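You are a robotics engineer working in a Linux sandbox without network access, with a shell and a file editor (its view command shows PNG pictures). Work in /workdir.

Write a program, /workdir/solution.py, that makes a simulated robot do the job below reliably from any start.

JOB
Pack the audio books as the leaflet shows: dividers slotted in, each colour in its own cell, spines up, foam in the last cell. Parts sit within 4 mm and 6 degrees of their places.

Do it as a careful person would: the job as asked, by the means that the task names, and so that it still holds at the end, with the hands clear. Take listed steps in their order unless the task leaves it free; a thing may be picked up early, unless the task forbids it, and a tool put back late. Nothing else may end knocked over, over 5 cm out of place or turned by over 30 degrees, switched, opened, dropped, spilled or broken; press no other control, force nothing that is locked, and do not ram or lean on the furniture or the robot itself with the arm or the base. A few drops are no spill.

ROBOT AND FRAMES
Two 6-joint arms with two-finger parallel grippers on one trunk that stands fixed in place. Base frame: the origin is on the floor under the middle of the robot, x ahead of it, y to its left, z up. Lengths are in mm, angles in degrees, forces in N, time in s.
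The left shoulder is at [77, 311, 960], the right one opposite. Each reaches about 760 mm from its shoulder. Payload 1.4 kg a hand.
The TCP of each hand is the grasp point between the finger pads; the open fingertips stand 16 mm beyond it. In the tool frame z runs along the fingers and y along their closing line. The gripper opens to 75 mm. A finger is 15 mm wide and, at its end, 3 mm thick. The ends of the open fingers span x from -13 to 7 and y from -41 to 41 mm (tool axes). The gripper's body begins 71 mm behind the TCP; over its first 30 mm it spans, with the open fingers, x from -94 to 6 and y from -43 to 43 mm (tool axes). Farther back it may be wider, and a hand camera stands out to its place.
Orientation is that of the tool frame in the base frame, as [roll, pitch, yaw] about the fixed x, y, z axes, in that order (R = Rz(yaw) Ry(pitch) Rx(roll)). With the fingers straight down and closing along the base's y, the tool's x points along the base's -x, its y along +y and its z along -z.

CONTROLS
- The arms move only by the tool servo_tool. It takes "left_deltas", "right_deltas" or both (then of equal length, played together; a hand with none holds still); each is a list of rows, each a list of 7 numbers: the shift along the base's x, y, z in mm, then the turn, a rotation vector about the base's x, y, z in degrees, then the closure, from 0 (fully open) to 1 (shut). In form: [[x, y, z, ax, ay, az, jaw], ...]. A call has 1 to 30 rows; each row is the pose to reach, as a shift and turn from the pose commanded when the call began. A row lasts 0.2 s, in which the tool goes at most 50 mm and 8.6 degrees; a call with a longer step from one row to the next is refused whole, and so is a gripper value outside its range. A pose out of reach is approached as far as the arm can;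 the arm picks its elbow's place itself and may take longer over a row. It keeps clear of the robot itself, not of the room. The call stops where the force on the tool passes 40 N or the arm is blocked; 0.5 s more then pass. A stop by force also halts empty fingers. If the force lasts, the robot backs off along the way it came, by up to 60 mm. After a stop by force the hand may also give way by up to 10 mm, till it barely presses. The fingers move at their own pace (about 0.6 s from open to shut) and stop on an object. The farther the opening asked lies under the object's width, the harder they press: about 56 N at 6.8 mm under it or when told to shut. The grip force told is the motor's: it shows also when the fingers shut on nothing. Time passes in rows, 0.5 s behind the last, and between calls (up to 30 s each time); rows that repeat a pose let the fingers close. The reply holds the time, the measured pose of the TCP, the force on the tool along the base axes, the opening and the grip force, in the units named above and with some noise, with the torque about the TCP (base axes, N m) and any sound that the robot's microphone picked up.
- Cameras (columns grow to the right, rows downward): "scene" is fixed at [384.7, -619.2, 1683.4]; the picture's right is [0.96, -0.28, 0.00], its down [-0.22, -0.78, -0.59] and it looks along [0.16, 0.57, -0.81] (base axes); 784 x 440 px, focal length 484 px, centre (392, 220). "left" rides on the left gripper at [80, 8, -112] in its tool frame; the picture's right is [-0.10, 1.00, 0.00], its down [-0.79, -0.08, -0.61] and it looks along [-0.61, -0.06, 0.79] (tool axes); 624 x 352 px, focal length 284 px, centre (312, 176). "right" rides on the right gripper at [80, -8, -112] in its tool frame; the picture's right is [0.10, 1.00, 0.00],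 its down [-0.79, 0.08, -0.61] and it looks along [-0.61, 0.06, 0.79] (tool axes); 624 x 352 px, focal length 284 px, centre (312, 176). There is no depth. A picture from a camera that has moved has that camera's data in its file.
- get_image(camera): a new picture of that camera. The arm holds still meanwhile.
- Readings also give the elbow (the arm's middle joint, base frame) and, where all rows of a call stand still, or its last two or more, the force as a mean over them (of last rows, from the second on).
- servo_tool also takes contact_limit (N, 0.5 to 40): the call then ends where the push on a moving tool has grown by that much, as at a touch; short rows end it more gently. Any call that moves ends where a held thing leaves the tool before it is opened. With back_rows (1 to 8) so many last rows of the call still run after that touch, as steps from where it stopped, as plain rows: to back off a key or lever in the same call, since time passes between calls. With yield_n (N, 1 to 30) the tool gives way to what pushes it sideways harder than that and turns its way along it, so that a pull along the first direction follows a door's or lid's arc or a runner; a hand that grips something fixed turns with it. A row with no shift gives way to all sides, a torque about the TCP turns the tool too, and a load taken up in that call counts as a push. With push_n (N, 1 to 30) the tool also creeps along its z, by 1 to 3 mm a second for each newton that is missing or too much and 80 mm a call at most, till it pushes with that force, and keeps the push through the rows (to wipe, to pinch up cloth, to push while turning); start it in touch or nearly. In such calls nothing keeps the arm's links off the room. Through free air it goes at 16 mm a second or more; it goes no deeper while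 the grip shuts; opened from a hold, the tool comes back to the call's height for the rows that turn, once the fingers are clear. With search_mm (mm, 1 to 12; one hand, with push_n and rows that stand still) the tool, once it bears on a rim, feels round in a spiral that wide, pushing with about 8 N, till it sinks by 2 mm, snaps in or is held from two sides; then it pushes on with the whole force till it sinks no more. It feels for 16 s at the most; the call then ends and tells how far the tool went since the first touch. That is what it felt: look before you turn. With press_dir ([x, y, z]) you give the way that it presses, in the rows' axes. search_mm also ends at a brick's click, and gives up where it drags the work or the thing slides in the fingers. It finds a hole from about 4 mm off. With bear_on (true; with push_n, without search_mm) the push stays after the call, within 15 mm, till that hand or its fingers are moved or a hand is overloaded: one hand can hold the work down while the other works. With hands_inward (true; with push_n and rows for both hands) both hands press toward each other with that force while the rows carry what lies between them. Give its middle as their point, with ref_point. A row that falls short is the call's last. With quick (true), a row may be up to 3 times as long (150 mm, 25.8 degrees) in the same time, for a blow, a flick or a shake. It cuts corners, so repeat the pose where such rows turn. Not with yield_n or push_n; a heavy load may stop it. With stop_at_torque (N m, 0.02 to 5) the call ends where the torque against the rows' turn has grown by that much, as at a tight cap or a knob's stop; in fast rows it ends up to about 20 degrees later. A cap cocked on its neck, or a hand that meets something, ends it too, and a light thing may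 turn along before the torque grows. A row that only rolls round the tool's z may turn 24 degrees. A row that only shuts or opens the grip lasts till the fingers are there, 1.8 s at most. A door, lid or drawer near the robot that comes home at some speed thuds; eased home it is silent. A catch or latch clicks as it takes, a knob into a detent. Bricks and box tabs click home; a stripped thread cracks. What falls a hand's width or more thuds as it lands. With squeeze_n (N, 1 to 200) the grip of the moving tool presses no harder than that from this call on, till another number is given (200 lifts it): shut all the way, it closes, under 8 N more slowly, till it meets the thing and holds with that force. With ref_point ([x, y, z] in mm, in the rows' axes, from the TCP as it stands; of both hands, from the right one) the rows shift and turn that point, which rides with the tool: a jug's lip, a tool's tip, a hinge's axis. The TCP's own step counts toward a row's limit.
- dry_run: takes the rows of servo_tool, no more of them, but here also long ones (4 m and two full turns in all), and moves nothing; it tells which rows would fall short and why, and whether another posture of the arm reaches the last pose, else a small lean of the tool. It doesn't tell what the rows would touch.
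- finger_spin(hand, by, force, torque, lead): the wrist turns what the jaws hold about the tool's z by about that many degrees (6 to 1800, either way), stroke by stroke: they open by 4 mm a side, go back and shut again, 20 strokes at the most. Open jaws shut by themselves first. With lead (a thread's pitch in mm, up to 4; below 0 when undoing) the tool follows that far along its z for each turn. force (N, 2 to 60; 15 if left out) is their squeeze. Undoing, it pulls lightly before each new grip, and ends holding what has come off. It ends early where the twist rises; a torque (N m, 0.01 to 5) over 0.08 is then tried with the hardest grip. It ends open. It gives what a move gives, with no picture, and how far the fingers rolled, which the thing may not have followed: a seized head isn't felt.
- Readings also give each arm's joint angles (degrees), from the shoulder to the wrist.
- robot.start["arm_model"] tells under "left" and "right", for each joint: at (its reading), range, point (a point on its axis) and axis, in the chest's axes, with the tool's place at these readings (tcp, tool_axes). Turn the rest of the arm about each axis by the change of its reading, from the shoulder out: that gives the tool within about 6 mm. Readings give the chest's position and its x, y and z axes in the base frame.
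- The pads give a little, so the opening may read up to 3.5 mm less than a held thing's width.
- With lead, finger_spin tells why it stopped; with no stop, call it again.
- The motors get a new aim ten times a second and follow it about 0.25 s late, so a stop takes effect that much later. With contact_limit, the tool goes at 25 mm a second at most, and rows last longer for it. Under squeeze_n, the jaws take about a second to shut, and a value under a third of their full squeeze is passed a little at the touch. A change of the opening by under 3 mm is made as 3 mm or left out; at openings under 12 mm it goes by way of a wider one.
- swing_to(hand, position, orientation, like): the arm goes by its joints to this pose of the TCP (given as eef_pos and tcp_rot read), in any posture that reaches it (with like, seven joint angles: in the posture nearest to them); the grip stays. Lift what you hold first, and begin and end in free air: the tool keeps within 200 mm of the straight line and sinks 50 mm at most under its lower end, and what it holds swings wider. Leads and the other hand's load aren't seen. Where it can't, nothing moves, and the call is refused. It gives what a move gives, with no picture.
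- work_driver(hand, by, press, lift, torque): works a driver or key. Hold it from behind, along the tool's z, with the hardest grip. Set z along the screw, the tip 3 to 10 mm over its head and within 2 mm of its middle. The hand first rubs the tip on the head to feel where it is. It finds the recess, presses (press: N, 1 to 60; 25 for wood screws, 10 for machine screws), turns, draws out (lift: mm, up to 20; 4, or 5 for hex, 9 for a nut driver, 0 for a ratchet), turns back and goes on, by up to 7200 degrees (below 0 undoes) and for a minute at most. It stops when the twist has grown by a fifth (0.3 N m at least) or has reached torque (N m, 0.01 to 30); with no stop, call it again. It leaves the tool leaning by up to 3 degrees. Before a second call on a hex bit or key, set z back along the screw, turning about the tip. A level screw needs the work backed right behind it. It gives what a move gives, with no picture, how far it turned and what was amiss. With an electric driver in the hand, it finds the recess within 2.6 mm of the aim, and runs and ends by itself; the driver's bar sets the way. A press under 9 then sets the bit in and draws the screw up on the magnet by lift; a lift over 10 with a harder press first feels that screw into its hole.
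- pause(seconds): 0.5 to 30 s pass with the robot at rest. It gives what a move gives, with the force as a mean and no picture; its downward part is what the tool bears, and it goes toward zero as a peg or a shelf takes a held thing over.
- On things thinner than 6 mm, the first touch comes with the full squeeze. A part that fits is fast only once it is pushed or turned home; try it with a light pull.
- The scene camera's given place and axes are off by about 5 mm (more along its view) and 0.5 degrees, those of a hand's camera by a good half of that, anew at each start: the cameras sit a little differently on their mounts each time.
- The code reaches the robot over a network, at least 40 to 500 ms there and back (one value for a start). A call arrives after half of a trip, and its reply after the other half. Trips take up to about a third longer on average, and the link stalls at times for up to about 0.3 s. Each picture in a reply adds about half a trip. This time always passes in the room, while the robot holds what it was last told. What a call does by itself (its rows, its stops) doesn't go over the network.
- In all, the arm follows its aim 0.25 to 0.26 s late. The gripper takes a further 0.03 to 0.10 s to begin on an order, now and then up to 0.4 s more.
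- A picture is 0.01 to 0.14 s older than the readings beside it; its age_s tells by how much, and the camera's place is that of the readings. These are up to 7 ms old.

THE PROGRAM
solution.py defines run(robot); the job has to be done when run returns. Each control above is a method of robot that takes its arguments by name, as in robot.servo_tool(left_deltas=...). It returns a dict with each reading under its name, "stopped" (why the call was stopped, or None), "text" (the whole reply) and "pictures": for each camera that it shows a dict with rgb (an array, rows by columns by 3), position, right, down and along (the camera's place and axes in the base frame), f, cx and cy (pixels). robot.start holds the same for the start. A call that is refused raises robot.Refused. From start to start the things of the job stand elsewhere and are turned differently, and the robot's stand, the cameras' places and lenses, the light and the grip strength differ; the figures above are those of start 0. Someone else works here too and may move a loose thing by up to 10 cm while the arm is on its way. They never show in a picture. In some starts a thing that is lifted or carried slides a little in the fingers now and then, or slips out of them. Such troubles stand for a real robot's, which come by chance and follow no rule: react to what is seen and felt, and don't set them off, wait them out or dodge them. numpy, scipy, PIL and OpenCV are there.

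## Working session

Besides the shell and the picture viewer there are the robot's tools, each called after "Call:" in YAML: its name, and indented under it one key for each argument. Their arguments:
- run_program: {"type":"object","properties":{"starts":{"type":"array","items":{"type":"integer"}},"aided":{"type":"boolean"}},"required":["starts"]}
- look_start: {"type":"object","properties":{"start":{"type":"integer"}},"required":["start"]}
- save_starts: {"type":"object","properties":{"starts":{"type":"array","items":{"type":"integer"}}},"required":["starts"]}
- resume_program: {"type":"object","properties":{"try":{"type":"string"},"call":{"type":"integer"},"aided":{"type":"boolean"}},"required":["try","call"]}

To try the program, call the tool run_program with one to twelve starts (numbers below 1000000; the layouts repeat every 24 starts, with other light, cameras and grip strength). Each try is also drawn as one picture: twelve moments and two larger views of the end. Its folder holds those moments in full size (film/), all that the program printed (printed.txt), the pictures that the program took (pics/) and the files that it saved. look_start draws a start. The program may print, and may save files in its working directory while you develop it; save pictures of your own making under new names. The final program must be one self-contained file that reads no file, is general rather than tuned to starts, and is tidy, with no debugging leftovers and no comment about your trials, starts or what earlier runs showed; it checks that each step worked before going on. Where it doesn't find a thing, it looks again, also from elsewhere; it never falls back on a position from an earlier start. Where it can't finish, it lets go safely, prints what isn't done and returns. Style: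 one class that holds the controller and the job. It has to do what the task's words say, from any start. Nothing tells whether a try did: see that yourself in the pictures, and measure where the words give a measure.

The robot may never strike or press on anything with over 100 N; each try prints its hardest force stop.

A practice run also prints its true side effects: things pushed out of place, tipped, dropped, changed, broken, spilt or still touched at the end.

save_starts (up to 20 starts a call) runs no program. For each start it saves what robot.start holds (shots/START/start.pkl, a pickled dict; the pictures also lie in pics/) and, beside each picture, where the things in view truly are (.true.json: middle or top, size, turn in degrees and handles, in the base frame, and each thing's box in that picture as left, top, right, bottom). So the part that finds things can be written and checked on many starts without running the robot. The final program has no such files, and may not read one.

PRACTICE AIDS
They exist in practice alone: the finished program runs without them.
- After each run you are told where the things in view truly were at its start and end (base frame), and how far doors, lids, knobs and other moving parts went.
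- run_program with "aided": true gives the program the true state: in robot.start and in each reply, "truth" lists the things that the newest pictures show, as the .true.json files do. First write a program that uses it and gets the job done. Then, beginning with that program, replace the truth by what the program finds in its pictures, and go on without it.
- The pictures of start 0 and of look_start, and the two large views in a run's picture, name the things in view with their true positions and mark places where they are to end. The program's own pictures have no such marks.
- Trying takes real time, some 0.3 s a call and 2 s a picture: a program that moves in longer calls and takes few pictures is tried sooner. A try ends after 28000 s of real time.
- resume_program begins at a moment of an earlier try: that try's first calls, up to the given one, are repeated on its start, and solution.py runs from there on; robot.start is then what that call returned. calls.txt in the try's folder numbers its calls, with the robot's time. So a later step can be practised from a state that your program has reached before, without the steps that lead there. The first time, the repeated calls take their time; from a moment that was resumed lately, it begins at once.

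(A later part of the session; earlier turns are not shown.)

```bash
cd /workdir && ls runs/050_start534 | head -30; ls runs/050_start534/pics | head -20; cat src/c_survey.py
```

```text
calls.txt
film
film.png
fit001.pkl
fit002.pkl
fit003.pkl
fit004.pkl
fit005.pkl
fit006.pkl
fit007.pkl
fit008.pkl
fit009.pkl
fit010.pkl
fit011.pkl
fit012.pkl
fit013.pkl
fit014.pkl
fit015.pkl
fit016.pkl
fit017.pkl
fit018.pkl
fit019.pkl
fit020.pkl
fit021.pkl
fit022.pkl
fit023.pkl
fit024.pkl
fit025.pkl
fit026.pkl
fit027.pkl
000_left.json
000_left.png
000_right.json
000_right.png
000_scene.json
000_scene.png
002_scene.json
002_scene.png
006_scene.json
006_scene.png
008_scene.json
008_scene.png
010_scene.json
010_scene.png
012_scene.json
012_scene.png
016_left.json
016_left.png
019_left.json
019_left.png
    # ------------------------------------------------------------ finding things

    def overview(self):
        """A scene picture of the whole work area, put together from several poses of the arms."""
        area = np.array([(x, y, TABLE + 30) for x in range(280, 800, 25) for y in range(-380, 500, 25)])
        for arm in self.arms:
            if arm.side * self.frame(arm)[1, 3] < 120:
                self.park(arm)
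        whole = self.snap(self.scene)
        pixels = project(whole, apply(inverse(self.frame(self.scene)), area))
        for _ in range(4):
            unseen = pixels[look_up(whole.hidden[None], pixels)]
            if len(unseen) < 0.03 * len(area):
                break
            for arm in self.arms:
                if not look_up(self.arm_mask(whole, arm, self.frame(arm), arm.angles)[None], unseen).any():
                    continue
                options = [hand_pose((x, arm.side * y, 1010), arm.side * azimuth, tilt)
                           for x, y, azimuth, tilt in ((250, 480, 0, 0), (300, 130, -20, 0), (290, 300, 0, 0),
                                                       (480, 440, 0, 25), (480, 150, -20, 25))]
                hiding = [look_up(self.arm_mask(whole, arm, hand, self.solve(arm, hand)[0])[None], unseen).sum()
                          for hand in options]
                self.travel(arm, self.within_reach(arm, options[np.argmin(hiding)]))
            view = self.snap(self.scene)
            fresh = whole.hidden & ~view.hidden
            whole.rgb[fresh], whole.hidden[fresh] = view.rgb[fresh], False
        return prepared(whole)

    @staticmethod
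    def tint(view, kind):
        """How well each pixel's colour suits wood, foam, card or a cassette's colour."""
        rgb = blurred(view.rgb, 1)
        light = np.log(rgb.mean(2) / np.percentile(rgb[~view.hidden].mean(1), 85) + 0.01)
        shade, level, spread, give = LOOKS.get(kind) or (SHADES[kind], -0.4, 0.3, 0.9)
        miss = np.sum((hue(rgb) - hue(shade)) ** 2, axis=2) / spread ** 2 + ((light - level) / give) ** 2
        return 0.5 * np.exp(-0.5 * miss) * ~view.hidden

    def place_holder(self, view, holder, xs, ys, yaws, tint=None):
        """Finds the box or a rack, with what is in it, among a grid of places. It is lost if it doesn't match.

        The slots of a rack look alike, so several of the likeliest places are fitted in full.
        """
        blocks = [np.sort(apply(self.relative(part, holder), corners(part.shape)), axis=0)[None, [0, -1]]
                  for part in self.family(holder)[1:]]
        whole = Record(kind=holder.kind, parent=None, place=pose(), states=self.certain,
                       shape=np.vstack([holder.shape, *blocks]))
        places, scores = self.sweep(view, whole, xs, ys, yaws, tint)
        before, outcomes = (self.mean, self.covariance), []
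        for _ in range(6):
            (x, y, yaw), score = places[scores.argmax()], scores.max()
            scores[np.all(np.abs(places - (x, y, yaw)) < (20, 20, 6), axis=1)] = -1
            self.mean, self.covariance = (each.copy() for each in before)
            self.reset(holder, None, pose((x, y, TABLE), (0, 0, yaw)), STANDING * (20, 20, 5, 5, 5, 12))
            match = np.nan_to_num(self.fit(view, self.family(holder), least=0.3))
            outcomes.append((match + 0.2 * score, match, holder.place, self.mean, self.covariance))
        _, match, holder.place, self.mean, self.covariance = max(outcomes, key=lambda outcome: outcome[0])
        holder.lost = match < 0.3

    def find_rack(self, view, arm):
        """Adds the rack on this arm's side, with the parts that stand in it."""
        cassettes, dividers = rack_slots(arm.side)
        rack = self.add_thing("rack", rack_shape(arm.side), None, pose(), np.zeros(6))
        rack.name = arm.name + " rack"
        self.racks.append(rack)
        for x, y in cassettes:
            self.add_part("cassette", rack, (x, y, BOARD), (0.7, 0.5, 0.1, 0.4, 0.05, 0.3))
        for x, y in dividers:
            self.add_part("cross", rack, (x, y, BOARD), (1.0, 0.6, 0.1, 3.0, 0.05, 0.3))
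        self.place_holder(view, rack, range(300, 620, 4), arm.side * np.arange(130, 480, 4), (-4, 0, 4))

    def add_part(self, kind, parent, position, spread):
        part = self.add_thing(kind, part_shape(kind), parent, pose(position), spread)
        part.colour, part.hues, part.grip, part.failed, part.suspect = kind, [], None, [], False
        part.cell, part.spot, part.lanes = None, None, (0, 0)
        self.parts.append(part)
        return part

    def find_box(self, view):
        self.box = self.add_thing("box", box_shape(), None, pose(), np.zeros(6))
        self.place_holder(view, self.box, range(330, 790, 6), range(-170, 260, 6), range(-90, 90, 4),
                          self.tint(view, "box"))

    def check(self, view, holder):
        """Measures the box or a rack with what is in it."""
        if self.measure(view, self.family(holder)) < MATCH - 0.05:
            self.lose(holder)
            raise Trouble(f"the {holder.name} isn't where it was")

    def find_again(self, holder):
        """Looks around the last place of the box or a rack: in the scene picture, then with the hands' cameras."""
        x, y, yaw = self.ground(holder)
        around = np.arange(-130, 131, 5)
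        for arm in (None, *self.arms):
            if arm is not None:
                self.park(self.other(arm))
            view = self.overview() if arm is None else self.look_at(arm, np.array([x, y]), distance=380)
            self.place_holder(view, holder, x + around, y + around, yaw + np.arange(-45, 46, 3))
            if holder.lost:
                continue
            self.loosen(holder, STANDING * 6)
            try:
                arm = self.nearest_arm(self.ground(holder))
                self.park(self.other(arm))
                return self.check(self.look_at(arm, self.ground(holder)), holder)
            except Trouble:
                self.back_off()
        self.reset(holder, None, pose((x, y, TABLE), (0, 0, yaw)), np.zeros(6))
        holder.lost = True
        raise Trouble(f"the {holder.name} isn't found")

    def find_holders(self):
        for holder in (*self.racks, self.box):
            if holder.lost:
                self.find_again(holder)

    def holder_under(self, place):
        """The rack or box over which a pose lies, if any."""
        return next((holder for holder in (*self.racks, self.box)
                     if clearance(self.ground(holder), footprint(holder.shape), (*place[:2, 3], 0), (0, 0)) < 0), None)

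    def find_foam(self, view):
        """Finds the foam block standing on the table or on a rack. If it isn't seen, it is searched for later."""
        places, scores = self.sweep(view, self.foam, range(300, 800, 5), range(-300, 380, 5), range(-90, 90, 10),
                                    self.tint(view, "foam"))
        for other in [self.box] + self.parts[:-1]:
            scores[clearance(places, footprint(self.foam.shape), self.ground(other), footprint(other.shape)) < -8] = -1
        x, y, yaw = places[scores.argmax()]
        place = pose((x, y, TABLE), (0, 0, yaw))
        rack = self.holder_under(place)
        self.reset(self.foam, None, moved(place, (0, 0, BOARD * bool(rack))), (8, 8, 2, 0.1, 0.1, 6))
        self.attach(self.foam, rack)
        if scores.max() < 0.3:
            self.lose(self.foam)
        else:
            self.fit(view, [self.foam])

    def note_colours(self, view, rack):
        solids = [(self.relative(thing, view.camera), thing.shape) for thing in self.known()]
        length, _, height = SIZES["cassette"]
        spine = [(x, y, height) for x in np.linspace(4 - length / 2, length / 2 - 4, 20) for y in (-5, -2, 2, 5)]
        ends = list(itertools.product((-length / 2, length / 2), (-4, 0, 4), np.linspace(25, height - 4, 10)))
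        for part in self.family(rack):
            if part.kind == "cassette":
                points = apply(self.relative(part, view.camera), spine + ends)
                points = points[points[:, 2] > 25]
                depth = cast(np.zeros(3), points / points[:, 2:], solids)[0]
                pixels = project(view, points[np.abs(depth - points[:, 2]) < 1])
                column, row = np.rint(pixels[look_up(~view.hidden[None], pixels)]).astype(int).T
                part.hues += list(hue(view.rgb[row, column]))

    def sort_colours(self):
        """Names the cassettes' colours, two of each. Lettering and glare make many samples pale."""
        cassettes = [part for part in self.parts if part.kind == "cassette"]
        names, costs = list(SHADES) * 2, []
        for part in cassettes:
            if len(part.hues) < 20:
                raise Trouble("a cassette's colour isn't seen")
            hues = np.array(part.hues)
            strong = np.median(hues[np.argsort(np.linalg.norm(hues, axis=1))[len(hues) // 2:]], axis=0)
            costs.append([np.sum((strong - hue(SHADES[name])) ** 2) for name in names])
        for part, column in zip(cassettes, linear_sum_assignment(costs)[1]):
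            part.colour, part.name = names[column], names[column] + " cassette"

    def comb_evidence(self, view, part):
        """How much better the comb's shape fits a divider than a cross divider's."""
        matches = []
        for kind in ("comb", "cross"):
            part.shape = part_shape(kind)
            matches.append(self.fit(view, [part], least=np.inf))
        return np.nan_to_num(matches[0] - matches[1])

    def study_rack(self, arm, rack):
        """Lets a hand look at its rack and the box from several postures. Returns each divider's comb evidence."""
        self.park(self.other(arm))
        x, y, _ = self.ground(rack)
        votes, seen = {part: 0.0 for part in self.family(rack) if part.kind == "cross"}, 0
        for ahead, inward, height, azimuth, tilt in ((-115, 0, 250, 0, 0), (-90, 120, 200, -25, 8),
                                                     (-40, 190, 220, 15, 15), (0, 60, 210, 60, 20)):
            view = self.look_from(arm, hand_pose((x + ahead, y - arm.side * inward, TABLE + height),
                                                 -arm.side * azimuth, tilt))
            if self.fit(view, self.family(rack)) >= MATCH:
                seen += 1
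                self.note_colours(view, rack)
                for part in votes:
                    votes[part] += self.comb_evidence(view, part)
            self.fit(view, [self.box])
            if self.foam.parent is None and not self.foam.lost:
                self.fit(view, [self.foam], least=0.5)
        if seen < 2:
            raise Trouble(f"the {arm.name} hand's camera doesn't recognise the {rack.name}")
        return votes

    def survey(self):
        """Finds everything in the scene picture, then lets each hand learn its errors on it."""
        self.mean, self.covariance = (each.copy() for each in self.prior)
        self.things, self.parts, self.racks = [], [], []
        view = self.overview()
        for arm in self.arms:
            self.find_rack(view, arm)
        self.find_box(view)
        self.find_holders()
        self.foam = self.add_part("foam", None, (0, 0, 0), np.zeros(6))
        self.find_foam(view)
        # The scene picture is coarse and the arms hide parts of it, so the hands' pictures may overrule it.
        for thing in self.standing():
            if thing.parent is None:
                self.loosen(thing, STANDING * 8)
        votes = {}
        for arm, rack in zip(self.arms, self.racks):
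            votes.update(self.study_rack(arm, rack))
        comb = max(votes, key=votes.get)
        comb.kind, comb.colour, comb.shape = "comb", "comb", part_shape("comb")
        for part in votes:
            part.name = part.kind + " divider"
        self.sort_colours()
```

```bash
cd /workdir && python3 - <<'E'
import cv2,numpy as np
ims=[cv2.imread(f'runs/050_start534/pics/{n}_scene.png') for n in ('000','012')]
ims2=[cv2.imread(f'runs/049_start519/pics/{n}_scene.png') for n in ('000',)]
import glob
l=sorted(glob.glob('runs/049_start519/pics/0[01]*_scene.png')); print(l)
ims2.append(cv2.imread(l[-1]))
cv2.imwrite('v/m.png',np.vstack([np.hstack(ims),np.hstack(ims2)]))
E
grep -n "SURVEY\|foam" runs/049_start519/log.txt | grep -v "^.*fit" | cut -c1-160 | head -20; ls runs/050_start534/view0* | head -3
```

```text
['runs/049_start519/pics/000_scene.png', 'runs/049_start519/pics/001_scene.png', 'runs/049_start519/pics/003_scene.png']
79:SURVEY box [611.5  64.5  10.5] foam [620.1 238.4 -37. ] 0.54 pur pur whi gre yel blu red com cro ora red gre blu ora whi yel cro cro foa
794:GRIP foam left at=[-20.    0.   67.5] tilt=24 lean=0 roll=0 open=53 serves=True cost=26 #529
796:Trying again: the foam isn't where it was
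800:SEARCH 1 foam [620.8 239.2 747.7]
804:FOUND True 1422 foam [622.2 251.7 744.8   7.5   2.4 -32.3] m=0.34
805:GRIP foam left at=[-20.    0.   67.5] tilt=24 lean=0 roll=0 open=53 serves=True cost=28 #540
836:Trying again: the foam caught on the rim
875:INSPECT foam m=0.90 [-1.  -0.2 -0.8 -0.4 -0.4 -0.2] True #581
runs/050_start534/view001.png
runs/050_start534/view006.png
runs/050_start534/view007.png
```

View /workdir/v/m.png

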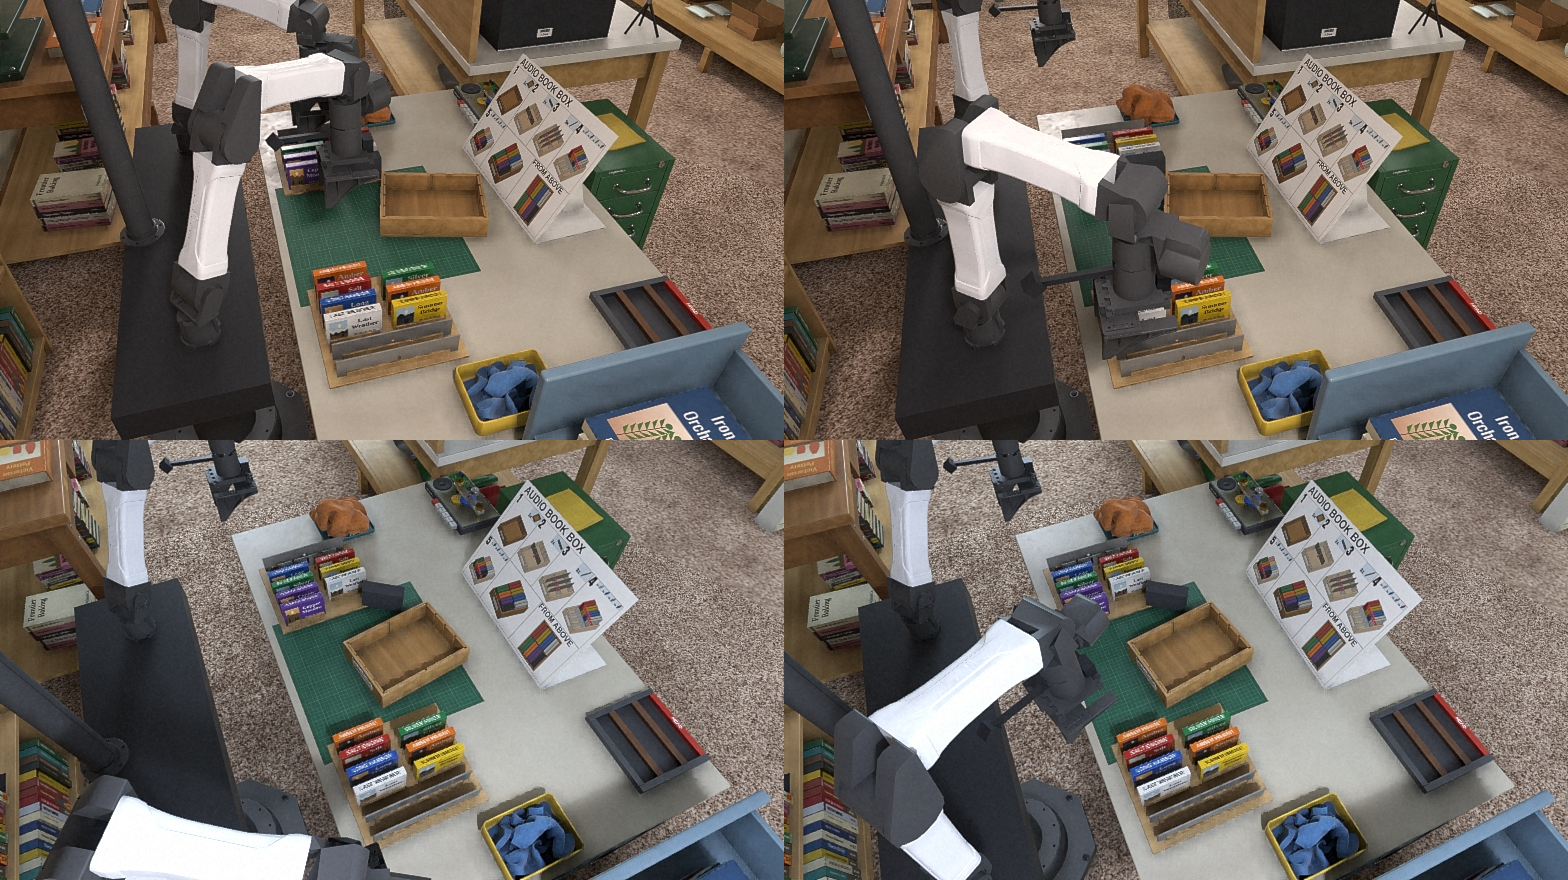

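```bash
cd /workdir && python3 - <<'E'
import cv2,numpy as np,glob
l=sorted(glob.glob('runs/050_start534/pics/0[01]*_scene.png')); print(l)
ims=[cv2.imread(f)[40:400,200:620] for f in l]
v=cv2.imread('runs/050_start534/view001.png'); print(v.shape)
ims=(ims+[np.zeros_like(ims[0])]*8)[:7]+[v[40:400,200:620]]
cv2.imwrite('v/m.png',np.vstack([np.hstack(ims[:4]),np.hstack(ims[4:])]))
E
head -16 runs/050_start534/calls.txt | cut -c1-150
```

```text
['runs/050_start534/pics/000_scene.png', 'runs/050_start534/pics/002_scene.png', 'runs/050_start534/pics/006_scene.png', 'runs/050_start534/pics/008_scene.png', 'runs/050_start534/pics/010_scene.png', 'runs/050_start534/pics/012_scene.png']
(440, 784, 3)
1 4.5 s servo_tool
2 4.7 s get_image
3 9.6 s servo_tool
4 13.9 s servo_tool
5 14.1 s get_image
6 18.7 s servo_tool
7 18.9 s get_image
8 23.5 s servo_tool
9 23.6 s get_image
10 28.3 s servo_tool
11 28.5 s get_image
12 38.7 s servo_tool
13 41.6 s servo_tool
14 41.8 s get_image
15 46.2 s servo_tool
16 46.4 s get_image
```

View /workdir/v/m.png

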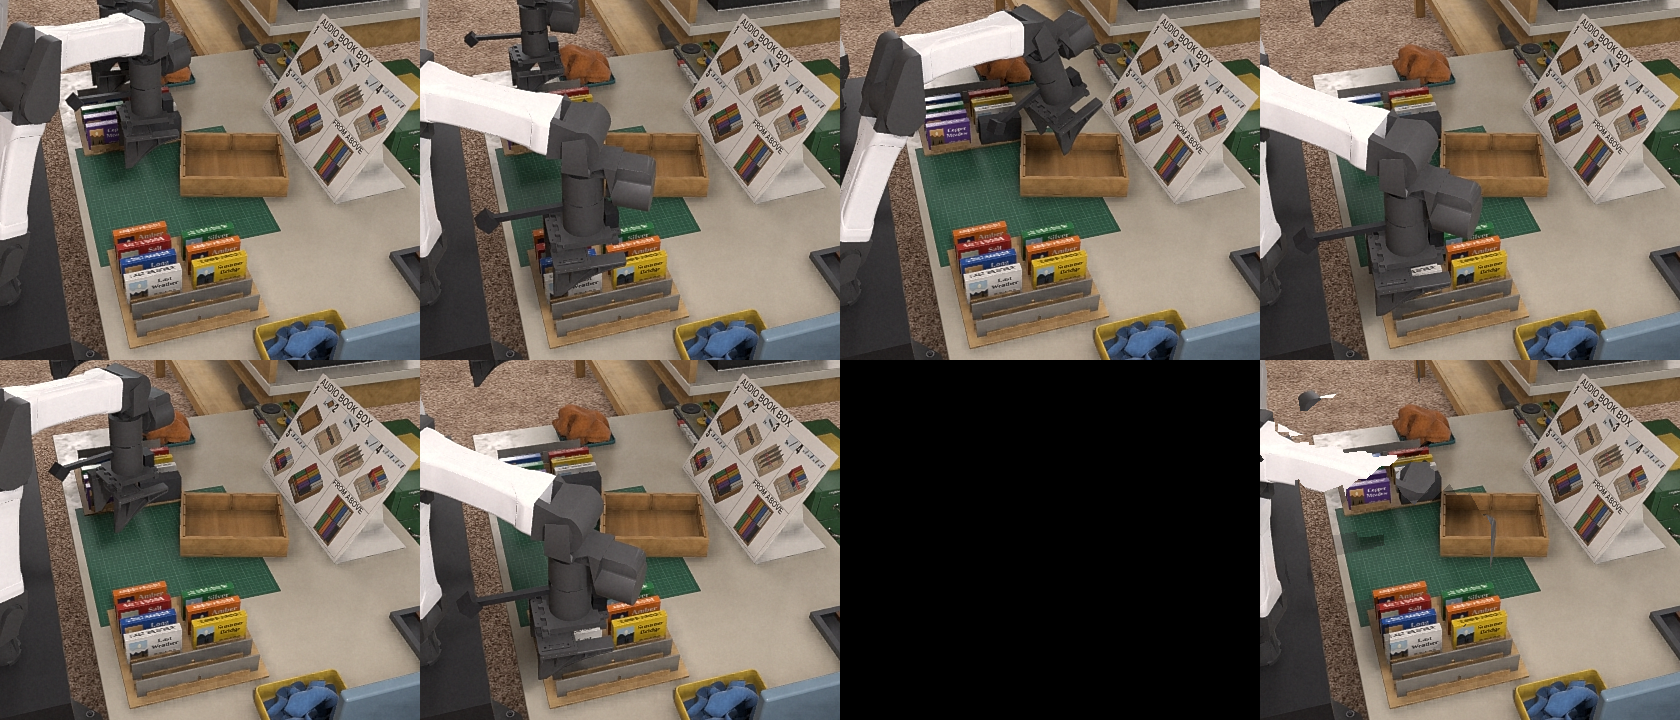

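```bash
cd /workdir && cat src/c_tsearch.py; cat t51.py; grep -n "def sweep" -A32 src/*.py | cut -d- -f3- | head -60
```

```text
    # ------------------------------------------------------------ searching for a part that has fallen or was moved

    def search(self, part):
        """Looks for a part around its last place, then all over the table, and at last for a half hidden one."""
        last, clear = self.frame(part), SIZES[part.kind][0]
        rounds = [(last[:3, 3], spread, clear) for spread in (40, 85)]
        rounds += [(self.ground(holder) + (ahead, 0, 0), 85, 1.6 * clear + 20)
                   for ahead in (0, 190) for holder in (*self.racks, self.box)]
        for centre, spread, least in [*rounds, (last[:3, 3], 25, 80)]:
            if self.locate(part, self.search_views(part, centre), centre, heading(last), spread) > least:
                return self.attach(part, self.holder_under(self.frame(part)))
            self.reset(part, None, last, np.zeros(6))
            part.lost = True
        raise Postponed(f"the {part.name} isn't found")

    def search_views(self, part, centre):
        """Pictures of a place from three sides, in which the known things are recognised."""
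        arm, views = self.nearest_arm(centre), []
        self.park(self.other(arm))
        for turn in np.array([-55, 55, 0, -30, 30]) + self.random.uniform(-8, 8, 5):
            view = self.look_at(arm, centre, turn)
            if not self.measure(view, self.standing()) < MATCH - 0.05:
                view.camera = Record(kind="camera", name=arm.name, parent=None, place=self.frame(arm.camera),
                                     states=self.certain)
                views.append(view)
            if len(views) == 3:
                return views
        for holder in (*self.racks, self.box):
            if holder.match < MATCH:
                self.lose(holder)
        raise Trouble(f"the things around the {part.name} aren't where they were")

    def add_evidence(self, view, part):
        """Adds to a view the depth of the known things, and the colour and edges that they don't explain."""
        things, shape = self.standing(), view.hidden.shape
        rows, columns = np.mgrid[:shape[0]:2, :shape[1]:2]
        rays = np.c_[(np.c_[columns.ravel(), rows.ravel()] - view.centre) / view.focal, np.ones(rows.size)]
        hits = cast(np.zeros(3), rays, [(self.relative(thing, view.camera), thing.shape) for thing in things])
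        depth, solid, face = (cv2.resize(each.reshape(rows.shape), shape[::-1], interpolation=cv2.INTER_NEAREST)
                              for each in (np.minimum(hits[0], 2000), hits[1], hits[2]))
        view.depth = (depth + np.array([-4 if thing in self.parts else 5 for thing in things])[solid]) * ~view.hidden
        view.tint = 2 * self.tint(view, part.colour)
        for number in np.unique(solid[~view.hidden]):
            region = (solid == number) & ~view.hidden
            wooden = number >= 0 and things[number] not in self.parts
            view.tint[region] -= min(np.percentile(view.tint[region], 45 if wooden else 80), 0.85)
        view.tint = np.maximum(view.tint, -0.1) - 0.15
        expected = cv2.morphologyEx((3 * solid + face).astype(np.int16), cv2.MORPH_GRADIENT, np.ones((3, 3))) > 0
        weight = 1 - 0.6 * np.minimum(2 * blurred(expected.astype(np.float32), 1.5), 1)
        view.novel = [np.minimum(maps, maps * weight) - 0.05 for maps in (view.coarse, view.fine)]

    def relief(self, centre):
        """Heights of the known things around a place, in 2 mm cells: of their cores, and with a margin."""
        heights = np.full((1, 300, 300), TABLE, np.float32)
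        for thing in self.standing():
            for cuboid in thing.shape:
                points = apply(self.frame(thing), corners(cuboid[None]))
                cells, mask = np.rint((points[:, :2] - centre[:2]) / 2 + 150), np.zeros((300, 300), np.uint8)
                cv2.fillConvexPoly(mask, cv2.convexHull(cells.astype(np.int32)), 1)
                heights[0] = np.maximum(heights[0], mask * points[:, 2].max())
        maps = np.array([cv2.erode(heights[0], np.ones((3, 3))), cv2.dilate(heights[0], np.ones((5, 5)))])
        return Record(maps=maps - TABLE, corner=centre[:2] - 300)

    @staticmethod
    def gaps_below(relief, size, places):
        """How far a block is above the cores and above the margins of what is under it."""
        points = edge_points(np.outer((-0.5, 0.5), size)[None], 7).point.astype(np.float32)
        points = points @ places[:, :3, :3].swapaxes(1, 2).astype(np.float32) + places[:, None, :3, 3]
        cells = (points[..., :2] - relief.corner) / 2
        return [np.min(points[..., 2] - look_up(relief.maps, cells, layer), axis=1) - TABLE for layer in (0, 1)]

    def pose_scores(self, views, size, places, fine=False):
        """How well a block of this size suits the views at each pose of its middle, by colour and by edges."""
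        faces, edges = face_points(size, 16), edge_points(np.outer((-0.5, 0.5), size)[None], 13)
        scores = np.zeros(len(places))
        for view in views:
            matrices = (inverse(self.frame(view.camera)) @ places).astype(np.float32)
            turns, shifts = matrices[:, :3, :3].swapaxes(1, 2), matrices[:, None, :3, 3]
            eyes = -shifts @ matrices[:, :3, :3]
            points = faces.point.astype(np.float32) @ turns + shifts
            pixels, depths = project(view, points), np.maximum(points[..., 2], 100)
            areas = np.maximum(np.sum((eyes - faces.point) * faces.area, axis=2), 0) * view.focal ** 2 / depths ** 3
            seen = depths < look_up(view.depth[None], pixels)
            scores += np.sum(seen * areas * look_up(view.tint[None], pixels), axis=1) / 15
            points = edges.point.astype(np.float32) @ turns + shifts
            pixels = project(view, points)
            tangents = project(view, points + edges.along.astype(np.float32) @ turns) - pixels
            layers = direction_layer(tangents.reshape(-1, 2) @ [[0, 1], [-1, 0]]).reshape(len(places), -1)
            outline = ((eyes - edges.point) * edges.normals > 0).sum(2)
            seen = (100 < points[..., 2]) & (points[..., 2] < look_up(view.depth[None], pixels))
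            scores += 13 * np.sum(seen * np.array([0, 1, 0.4])[outline] * np.linalg.norm(tangents, axis=2)
                                  * look_up(view.novel[int(fine)], pixels, layers), axis=1)
        return scores

    def drawn_poses(self, relief, size, centre, yaw, spread, count=4000):
        """Random poses of a block's middle around a place, resting on whatever is there."""
        def mixed(shares, *choices):
            return np.choose(self.random.choice(len(shares), count, p=shares), choices)

        anyhow, about = self.random.uniform(-90, 90, (3, count)), self.random.normal(size=(3, count))
        angles = np.c_[mixed((0.3, 0.3, 0.4), 0, 90, anyhow[0]),
                       mixed((0.5, 0.45, 0.05), 0, 10 * about[1], anyhow[1]),
                       mixed((0.3, 0.3, 0.4), yaw + 2 * about[2], yaw + 15 * about[2], anyhow[2])]
        around = mixed((0.3, 0.7), 12, spread)[:, None] * self.random.normal(size=(count, 2))
        places = poses(np.c_[centre[:2] + around, np.zeros(count)], Rotation.from_euler("xyz", angles, degrees=True))
        places[:, 2, 3] = -mixed((0.6, 0.4), *self.gaps_below(relief, size, places))
        return places

    def likeliest_pose(self, views, size, centre, yaw, spread):
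        """The pose of a block's middle and its score: the best of many drawn ones, improved step by step."""
        relief = self.relief(centre)
        places = [self.drawn_poses(relief, size, centre, yaw, spread) for _ in range(10)]
        scores = np.concatenate([self.pose_scores(views, size, part) for part in places])
        places = np.vstack(places)[np.argsort(-scores)]
        for step, kept in zip(np.geomspace(7, 0.5, 16), np.geomspace(200, 20, 16).astype(int)):
            noise = step * self.random.normal(size=(kept, 30, 6)) * (self.random.uniform(size=(kept, 30, 6)) < 0.5)
            noise[:, 0], noise = 0, noise.reshape(-1, 6)
            trials = np.repeat(places[:kept], 30, axis=0) @ poses(
                noise[:, :3], Rotation.from_rotvec(noise[:, 3:] * 2 / size[[2, 0, 0]]))
            cores, margins = self.gaps_below(relief, size, trials)
            trials[:, 2, 3] += np.maximum(-cores - 3, 0) - np.maximum(margins - 3, 0)
            scores = self.pose_scores(views, size, trials, step < 1.3).reshape(kept, -1)
            places = trials[np.arange(kept) * 30 + scores.argmax(1)][np.argsort(-scores.max(1))]
        return places[0], scores.max()

    def locate(self, part, views, centre, yaw, spread):
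        """Finds a part's pose in the views, and which of its long edges is its top. Returns how well it shows."""
        size = np.array(SIZES[part.kind])
        for view in views:
            self.add_evidence(view, part)
        middle, score = self.likeliest_pose(views, size, centre, yaw, spread)
        ways = [middle @ pose(turn=(roll, 0, 0)) @ pose((0, 0, -size[2] / 2)) for roll in (0, 180)]
        place = max(ways, key=lambda way: self.marks_seen(part, views, way) + 0.3 * way[2, 2])
        self.reset(part, None, place, (2, 2, 2, 2, 1, 1))
        matches = [self.fit(view, [part]) for view in views]
        middle = self.frame(part) @ pose((0, 0, size[2] / 2))
        score = min(score, self.pose_scores(views, size, middle[None], fine=True)[0] + 30)
        away = np.linalg.norm(middle[:2, 3] - centre[:2])
        return score - max(away - 1.5 * spread, 0) - 200 * max(1.15 - np.nansum(matches), 0)

    def marks_seen(self, part, views, place):
        """How much the picture on a cassette's face, or a divider's slots, stand out where this pose has them."""
        length, thickness, height = SIZES[part.kind]
        plain = [(x, z) for x in np.linspace(3 - length / 2, length / 2 - 3, 12) for z in (3, height - 3)]
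        marks = {"cassette": itertools.product(range(15, 47, 5), range(12, 60, 6)), "foam": plain,
                 "comb": itertools.product((-PITCH, 0, PITCH), range(28, 46, 2)),
                 "cross": itertools.product((0,), range(3, 22))}[part.kind]
        marks, contrasts = list(marks), [0]
        for view in views:
            matrix = inverse(self.frame(view.camera)) @ place
            eye = apply(inverse(matrix), (0, 0, 0))
            face, colours = np.sign(eye[1]), []
            for spots in (plain, marks):
                points = apply(matrix, [(face * x, face * thickness / 2, z) for x, z in spots])
                pixels = project(view, points)
                seen = np.maximum(points[:, 2], 25) < look_up(view.depth[None], pixels)
                column, row = np.rint(pixels[seen]).astype(int).T
                colours.append(view.features[row, column])
            if min(map(len, colours)) > 6:
                unlike = np.linalg.norm(colours[1] - np.median(colours[0], axis=0), axis=1)
                contrasts.append(np.tanh(unlike / 0.6).mean() * abs(eye[1]) / np.linalg.norm(eye))
        return sum(contrasts) * (part.kind != "foam")

"""Re-runs the survey on recorded dev views and compares the holders' poses with the truth."""
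import os,sys
os.environ['OMP_NUM_THREADS']=os.environ['OPENBLAS_NUM_THREADS']='1'
from offl import *
import types,gzip,re,json
cv2.setNumThreads(1)
g={};exec(compile(open(os.environ.get('PK','packer.py')).read(),'packer','exec'),g);globals().update(g)
m=types.ModuleType('packer_rec');sys.modules['packer_rec']=m;m.Record=Record
def ld(d,n): return pickle.load(gzip.open(f'{d}/fit{n:03d}.pkl'))
def truth(start):
    T=json.load(open(f'shots/{start%24}/pics/000_scene.true.json'))['things']
    b=[t for t in T if t['name']=='cassette box'][0]
    out=[]
    for s in(1,-1):
        D=[t['centre'] for t in T if 'divider' in t['name'] and t['centre'][1]*s>0]
        out.append((D[0][0],np.mean([x[1] for x in D])-s*87,0) if len(D)==2 else None)
    return out+[(*b['centre'][:2],(b['yaw']+180)%180-90)]
def one(d,verbose=False):
    first={}
    for l in open(d+'/log.txt'):
        if l.startswith(('SURVEY','Trying')): break
        x=re.match(r'\s+fit (\d+) view (\d+) (\w+)',l)
        if x: first.setdefault(int(x[2]),(int(x[1]),x[3]))
    seq=list(first.items())
    if [c for _,(n,c) in seq]!=['scene']+['left']*4+['right']*4: return print(d,'skipped')
    P=Packer.__new__(Packer);P.__dict__.update(ld(d,1)[0]);P.random=np.random.default_rng(0)
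    for a in P.arms: a.seen_at=a.angles
    def nxt(cam):
        i,(n,c)=seq.pop(0);st,v,*_=ld(d,n);im=cv2.imread(f'{d}/view{i:03d}.png',-1)
        for a,b in zip(P.arms,st['arms']): a.reading,a.angles,a.width=b.reading,b.angles,b.width
        if cam.parent is not None:
            M=cam.parent.reading@cam.place
            P.renew_remainder(cam.parent,dict(position=M[:3,3],right=M[:3,0],down=M[:3,1],along=M[:3,2]))
        return prepared(Record(camera=cam,focal=v.focal,centre=v.centre,rgb=im[...,2::-1].astype(np.float32),hidden=im[...,3]<255))
    P.overview=lambda:nxt(P.scene);P.park=lambda a:0;se=[];P.look_from=lambda a,h:(se or se.append(np.abs(errs()).round(1)),nxt(a.camera))[1]
    T=truth(int(d.split('start')[1]));log=[]
    def errs():
        G=[P.ground(h) for h in(*P.racks,P.box)]
        if None in T: return np.zeros(6)*np.nan
        M=lambda q:pose((q[0],q[1],0),(0,0,q[2]));o=[]
        for k in(0,1):
            e=twist(inverse(inverse(M(T[2]))@M(T[k]))@inverse(M(G[2]))@M(G[k]))[[0,1,5]];o+=[*e]
        return np.array(o)
    fit=Packer.fit
    def fit2(view,things,*a,**k):
        r=fit(P,view,things,*a,**k)
        if things[0].kind not in DIVIDERS: log.append(f'{view.camera.name[0]}:{things[0].name[:5]}x{len(things)}={r:.2f}')
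        if verbose and things[0].kind not in DIVIDERS: print(log[-1],*((errs(),P.ground(P.racks[1])) if P.box in P.things else (things[0].place[:2,3],round(heading(things[0].place)))))
        return r
    P.fit=fit2
    ph=Packer.place_holder if hasattr(Packer,'place_holder') else None;ms=[]
    def ph2(*a,**k):
        n=len(log);ph(P,*a,**k);ms.append(max(x.split('=')[1] for x in log[n:] if 'nan' not in x))
    P.place_holder=ph2
    try: P.survey();end=''.join(p.colour[0] for p in P.parts)+f' foam {P.foam.match:.2f} {P.ground(P.foam).round()}'
    except Trouble as t: end=str(t)
    print(d[5:],np.array2string(errs(),precision=1,floatmode='fixed'),end,*ms,'|',*se,flush=True)
if __name__=='__main__':
    for d in sys.argv[1:]: one(d,len(sys.argv)==2)
src/b_core.py:427:    def sweep(self, view, thing, xs, ys, yaws, tint=None):
        """Scores of a thing standing at each of a grid of places: by edges, and by its colour."""
        grid = np.array([(x, y, 0) for x in xs for y in ys], float)
        middle, scores = grid.mean(0), []
        to_camera = inverse(self.frame(view.camera))
        shifts = ((grid - middle) @ to_camera[:3, :3].T).astype(np.float32)[:, None]
        low, high = corners(thing.shape)[[0, -1]]
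        inside = low + (high - low) * self.random.uniform(0.05, 0.95, (60, 3))
        kept = thing.parent, thing.place
        for yaw in yaws:
            thing.parent, thing.place = None, pose(middle + (0, 0, TABLE), (0, 0, yaw))
            edges = self.visible_edges(view, [thing], self.mean, alone=True)
            normals = self.edge_geometry(view, [thing], edges, self.mean)[1]
            chosen = self.random.permutation(len(normals))[:160]
            matrix = self.relative(thing, view.camera)
            pixels = project(view, apply(matrix, edges.point[chosen]).astype(np.float32) + shifts)
            weights = np.where(edges.crease[chosen], 0.5, 1)
            score = look_up(view.coarse, pixels, direction_layer(normals[chosen])) @ weights / weights.sum()
            if tint is not None:
                score += look_up(tint[None], project(view, apply(matrix, inside) + shifts)).mean(1)
            scores.append(score)
        thing.parent, thing.place = kept
        places = [(*point[:2], yaw) for yaw in yaws for point in grid]
        return np.array(places), np.concatenate(scores)
```

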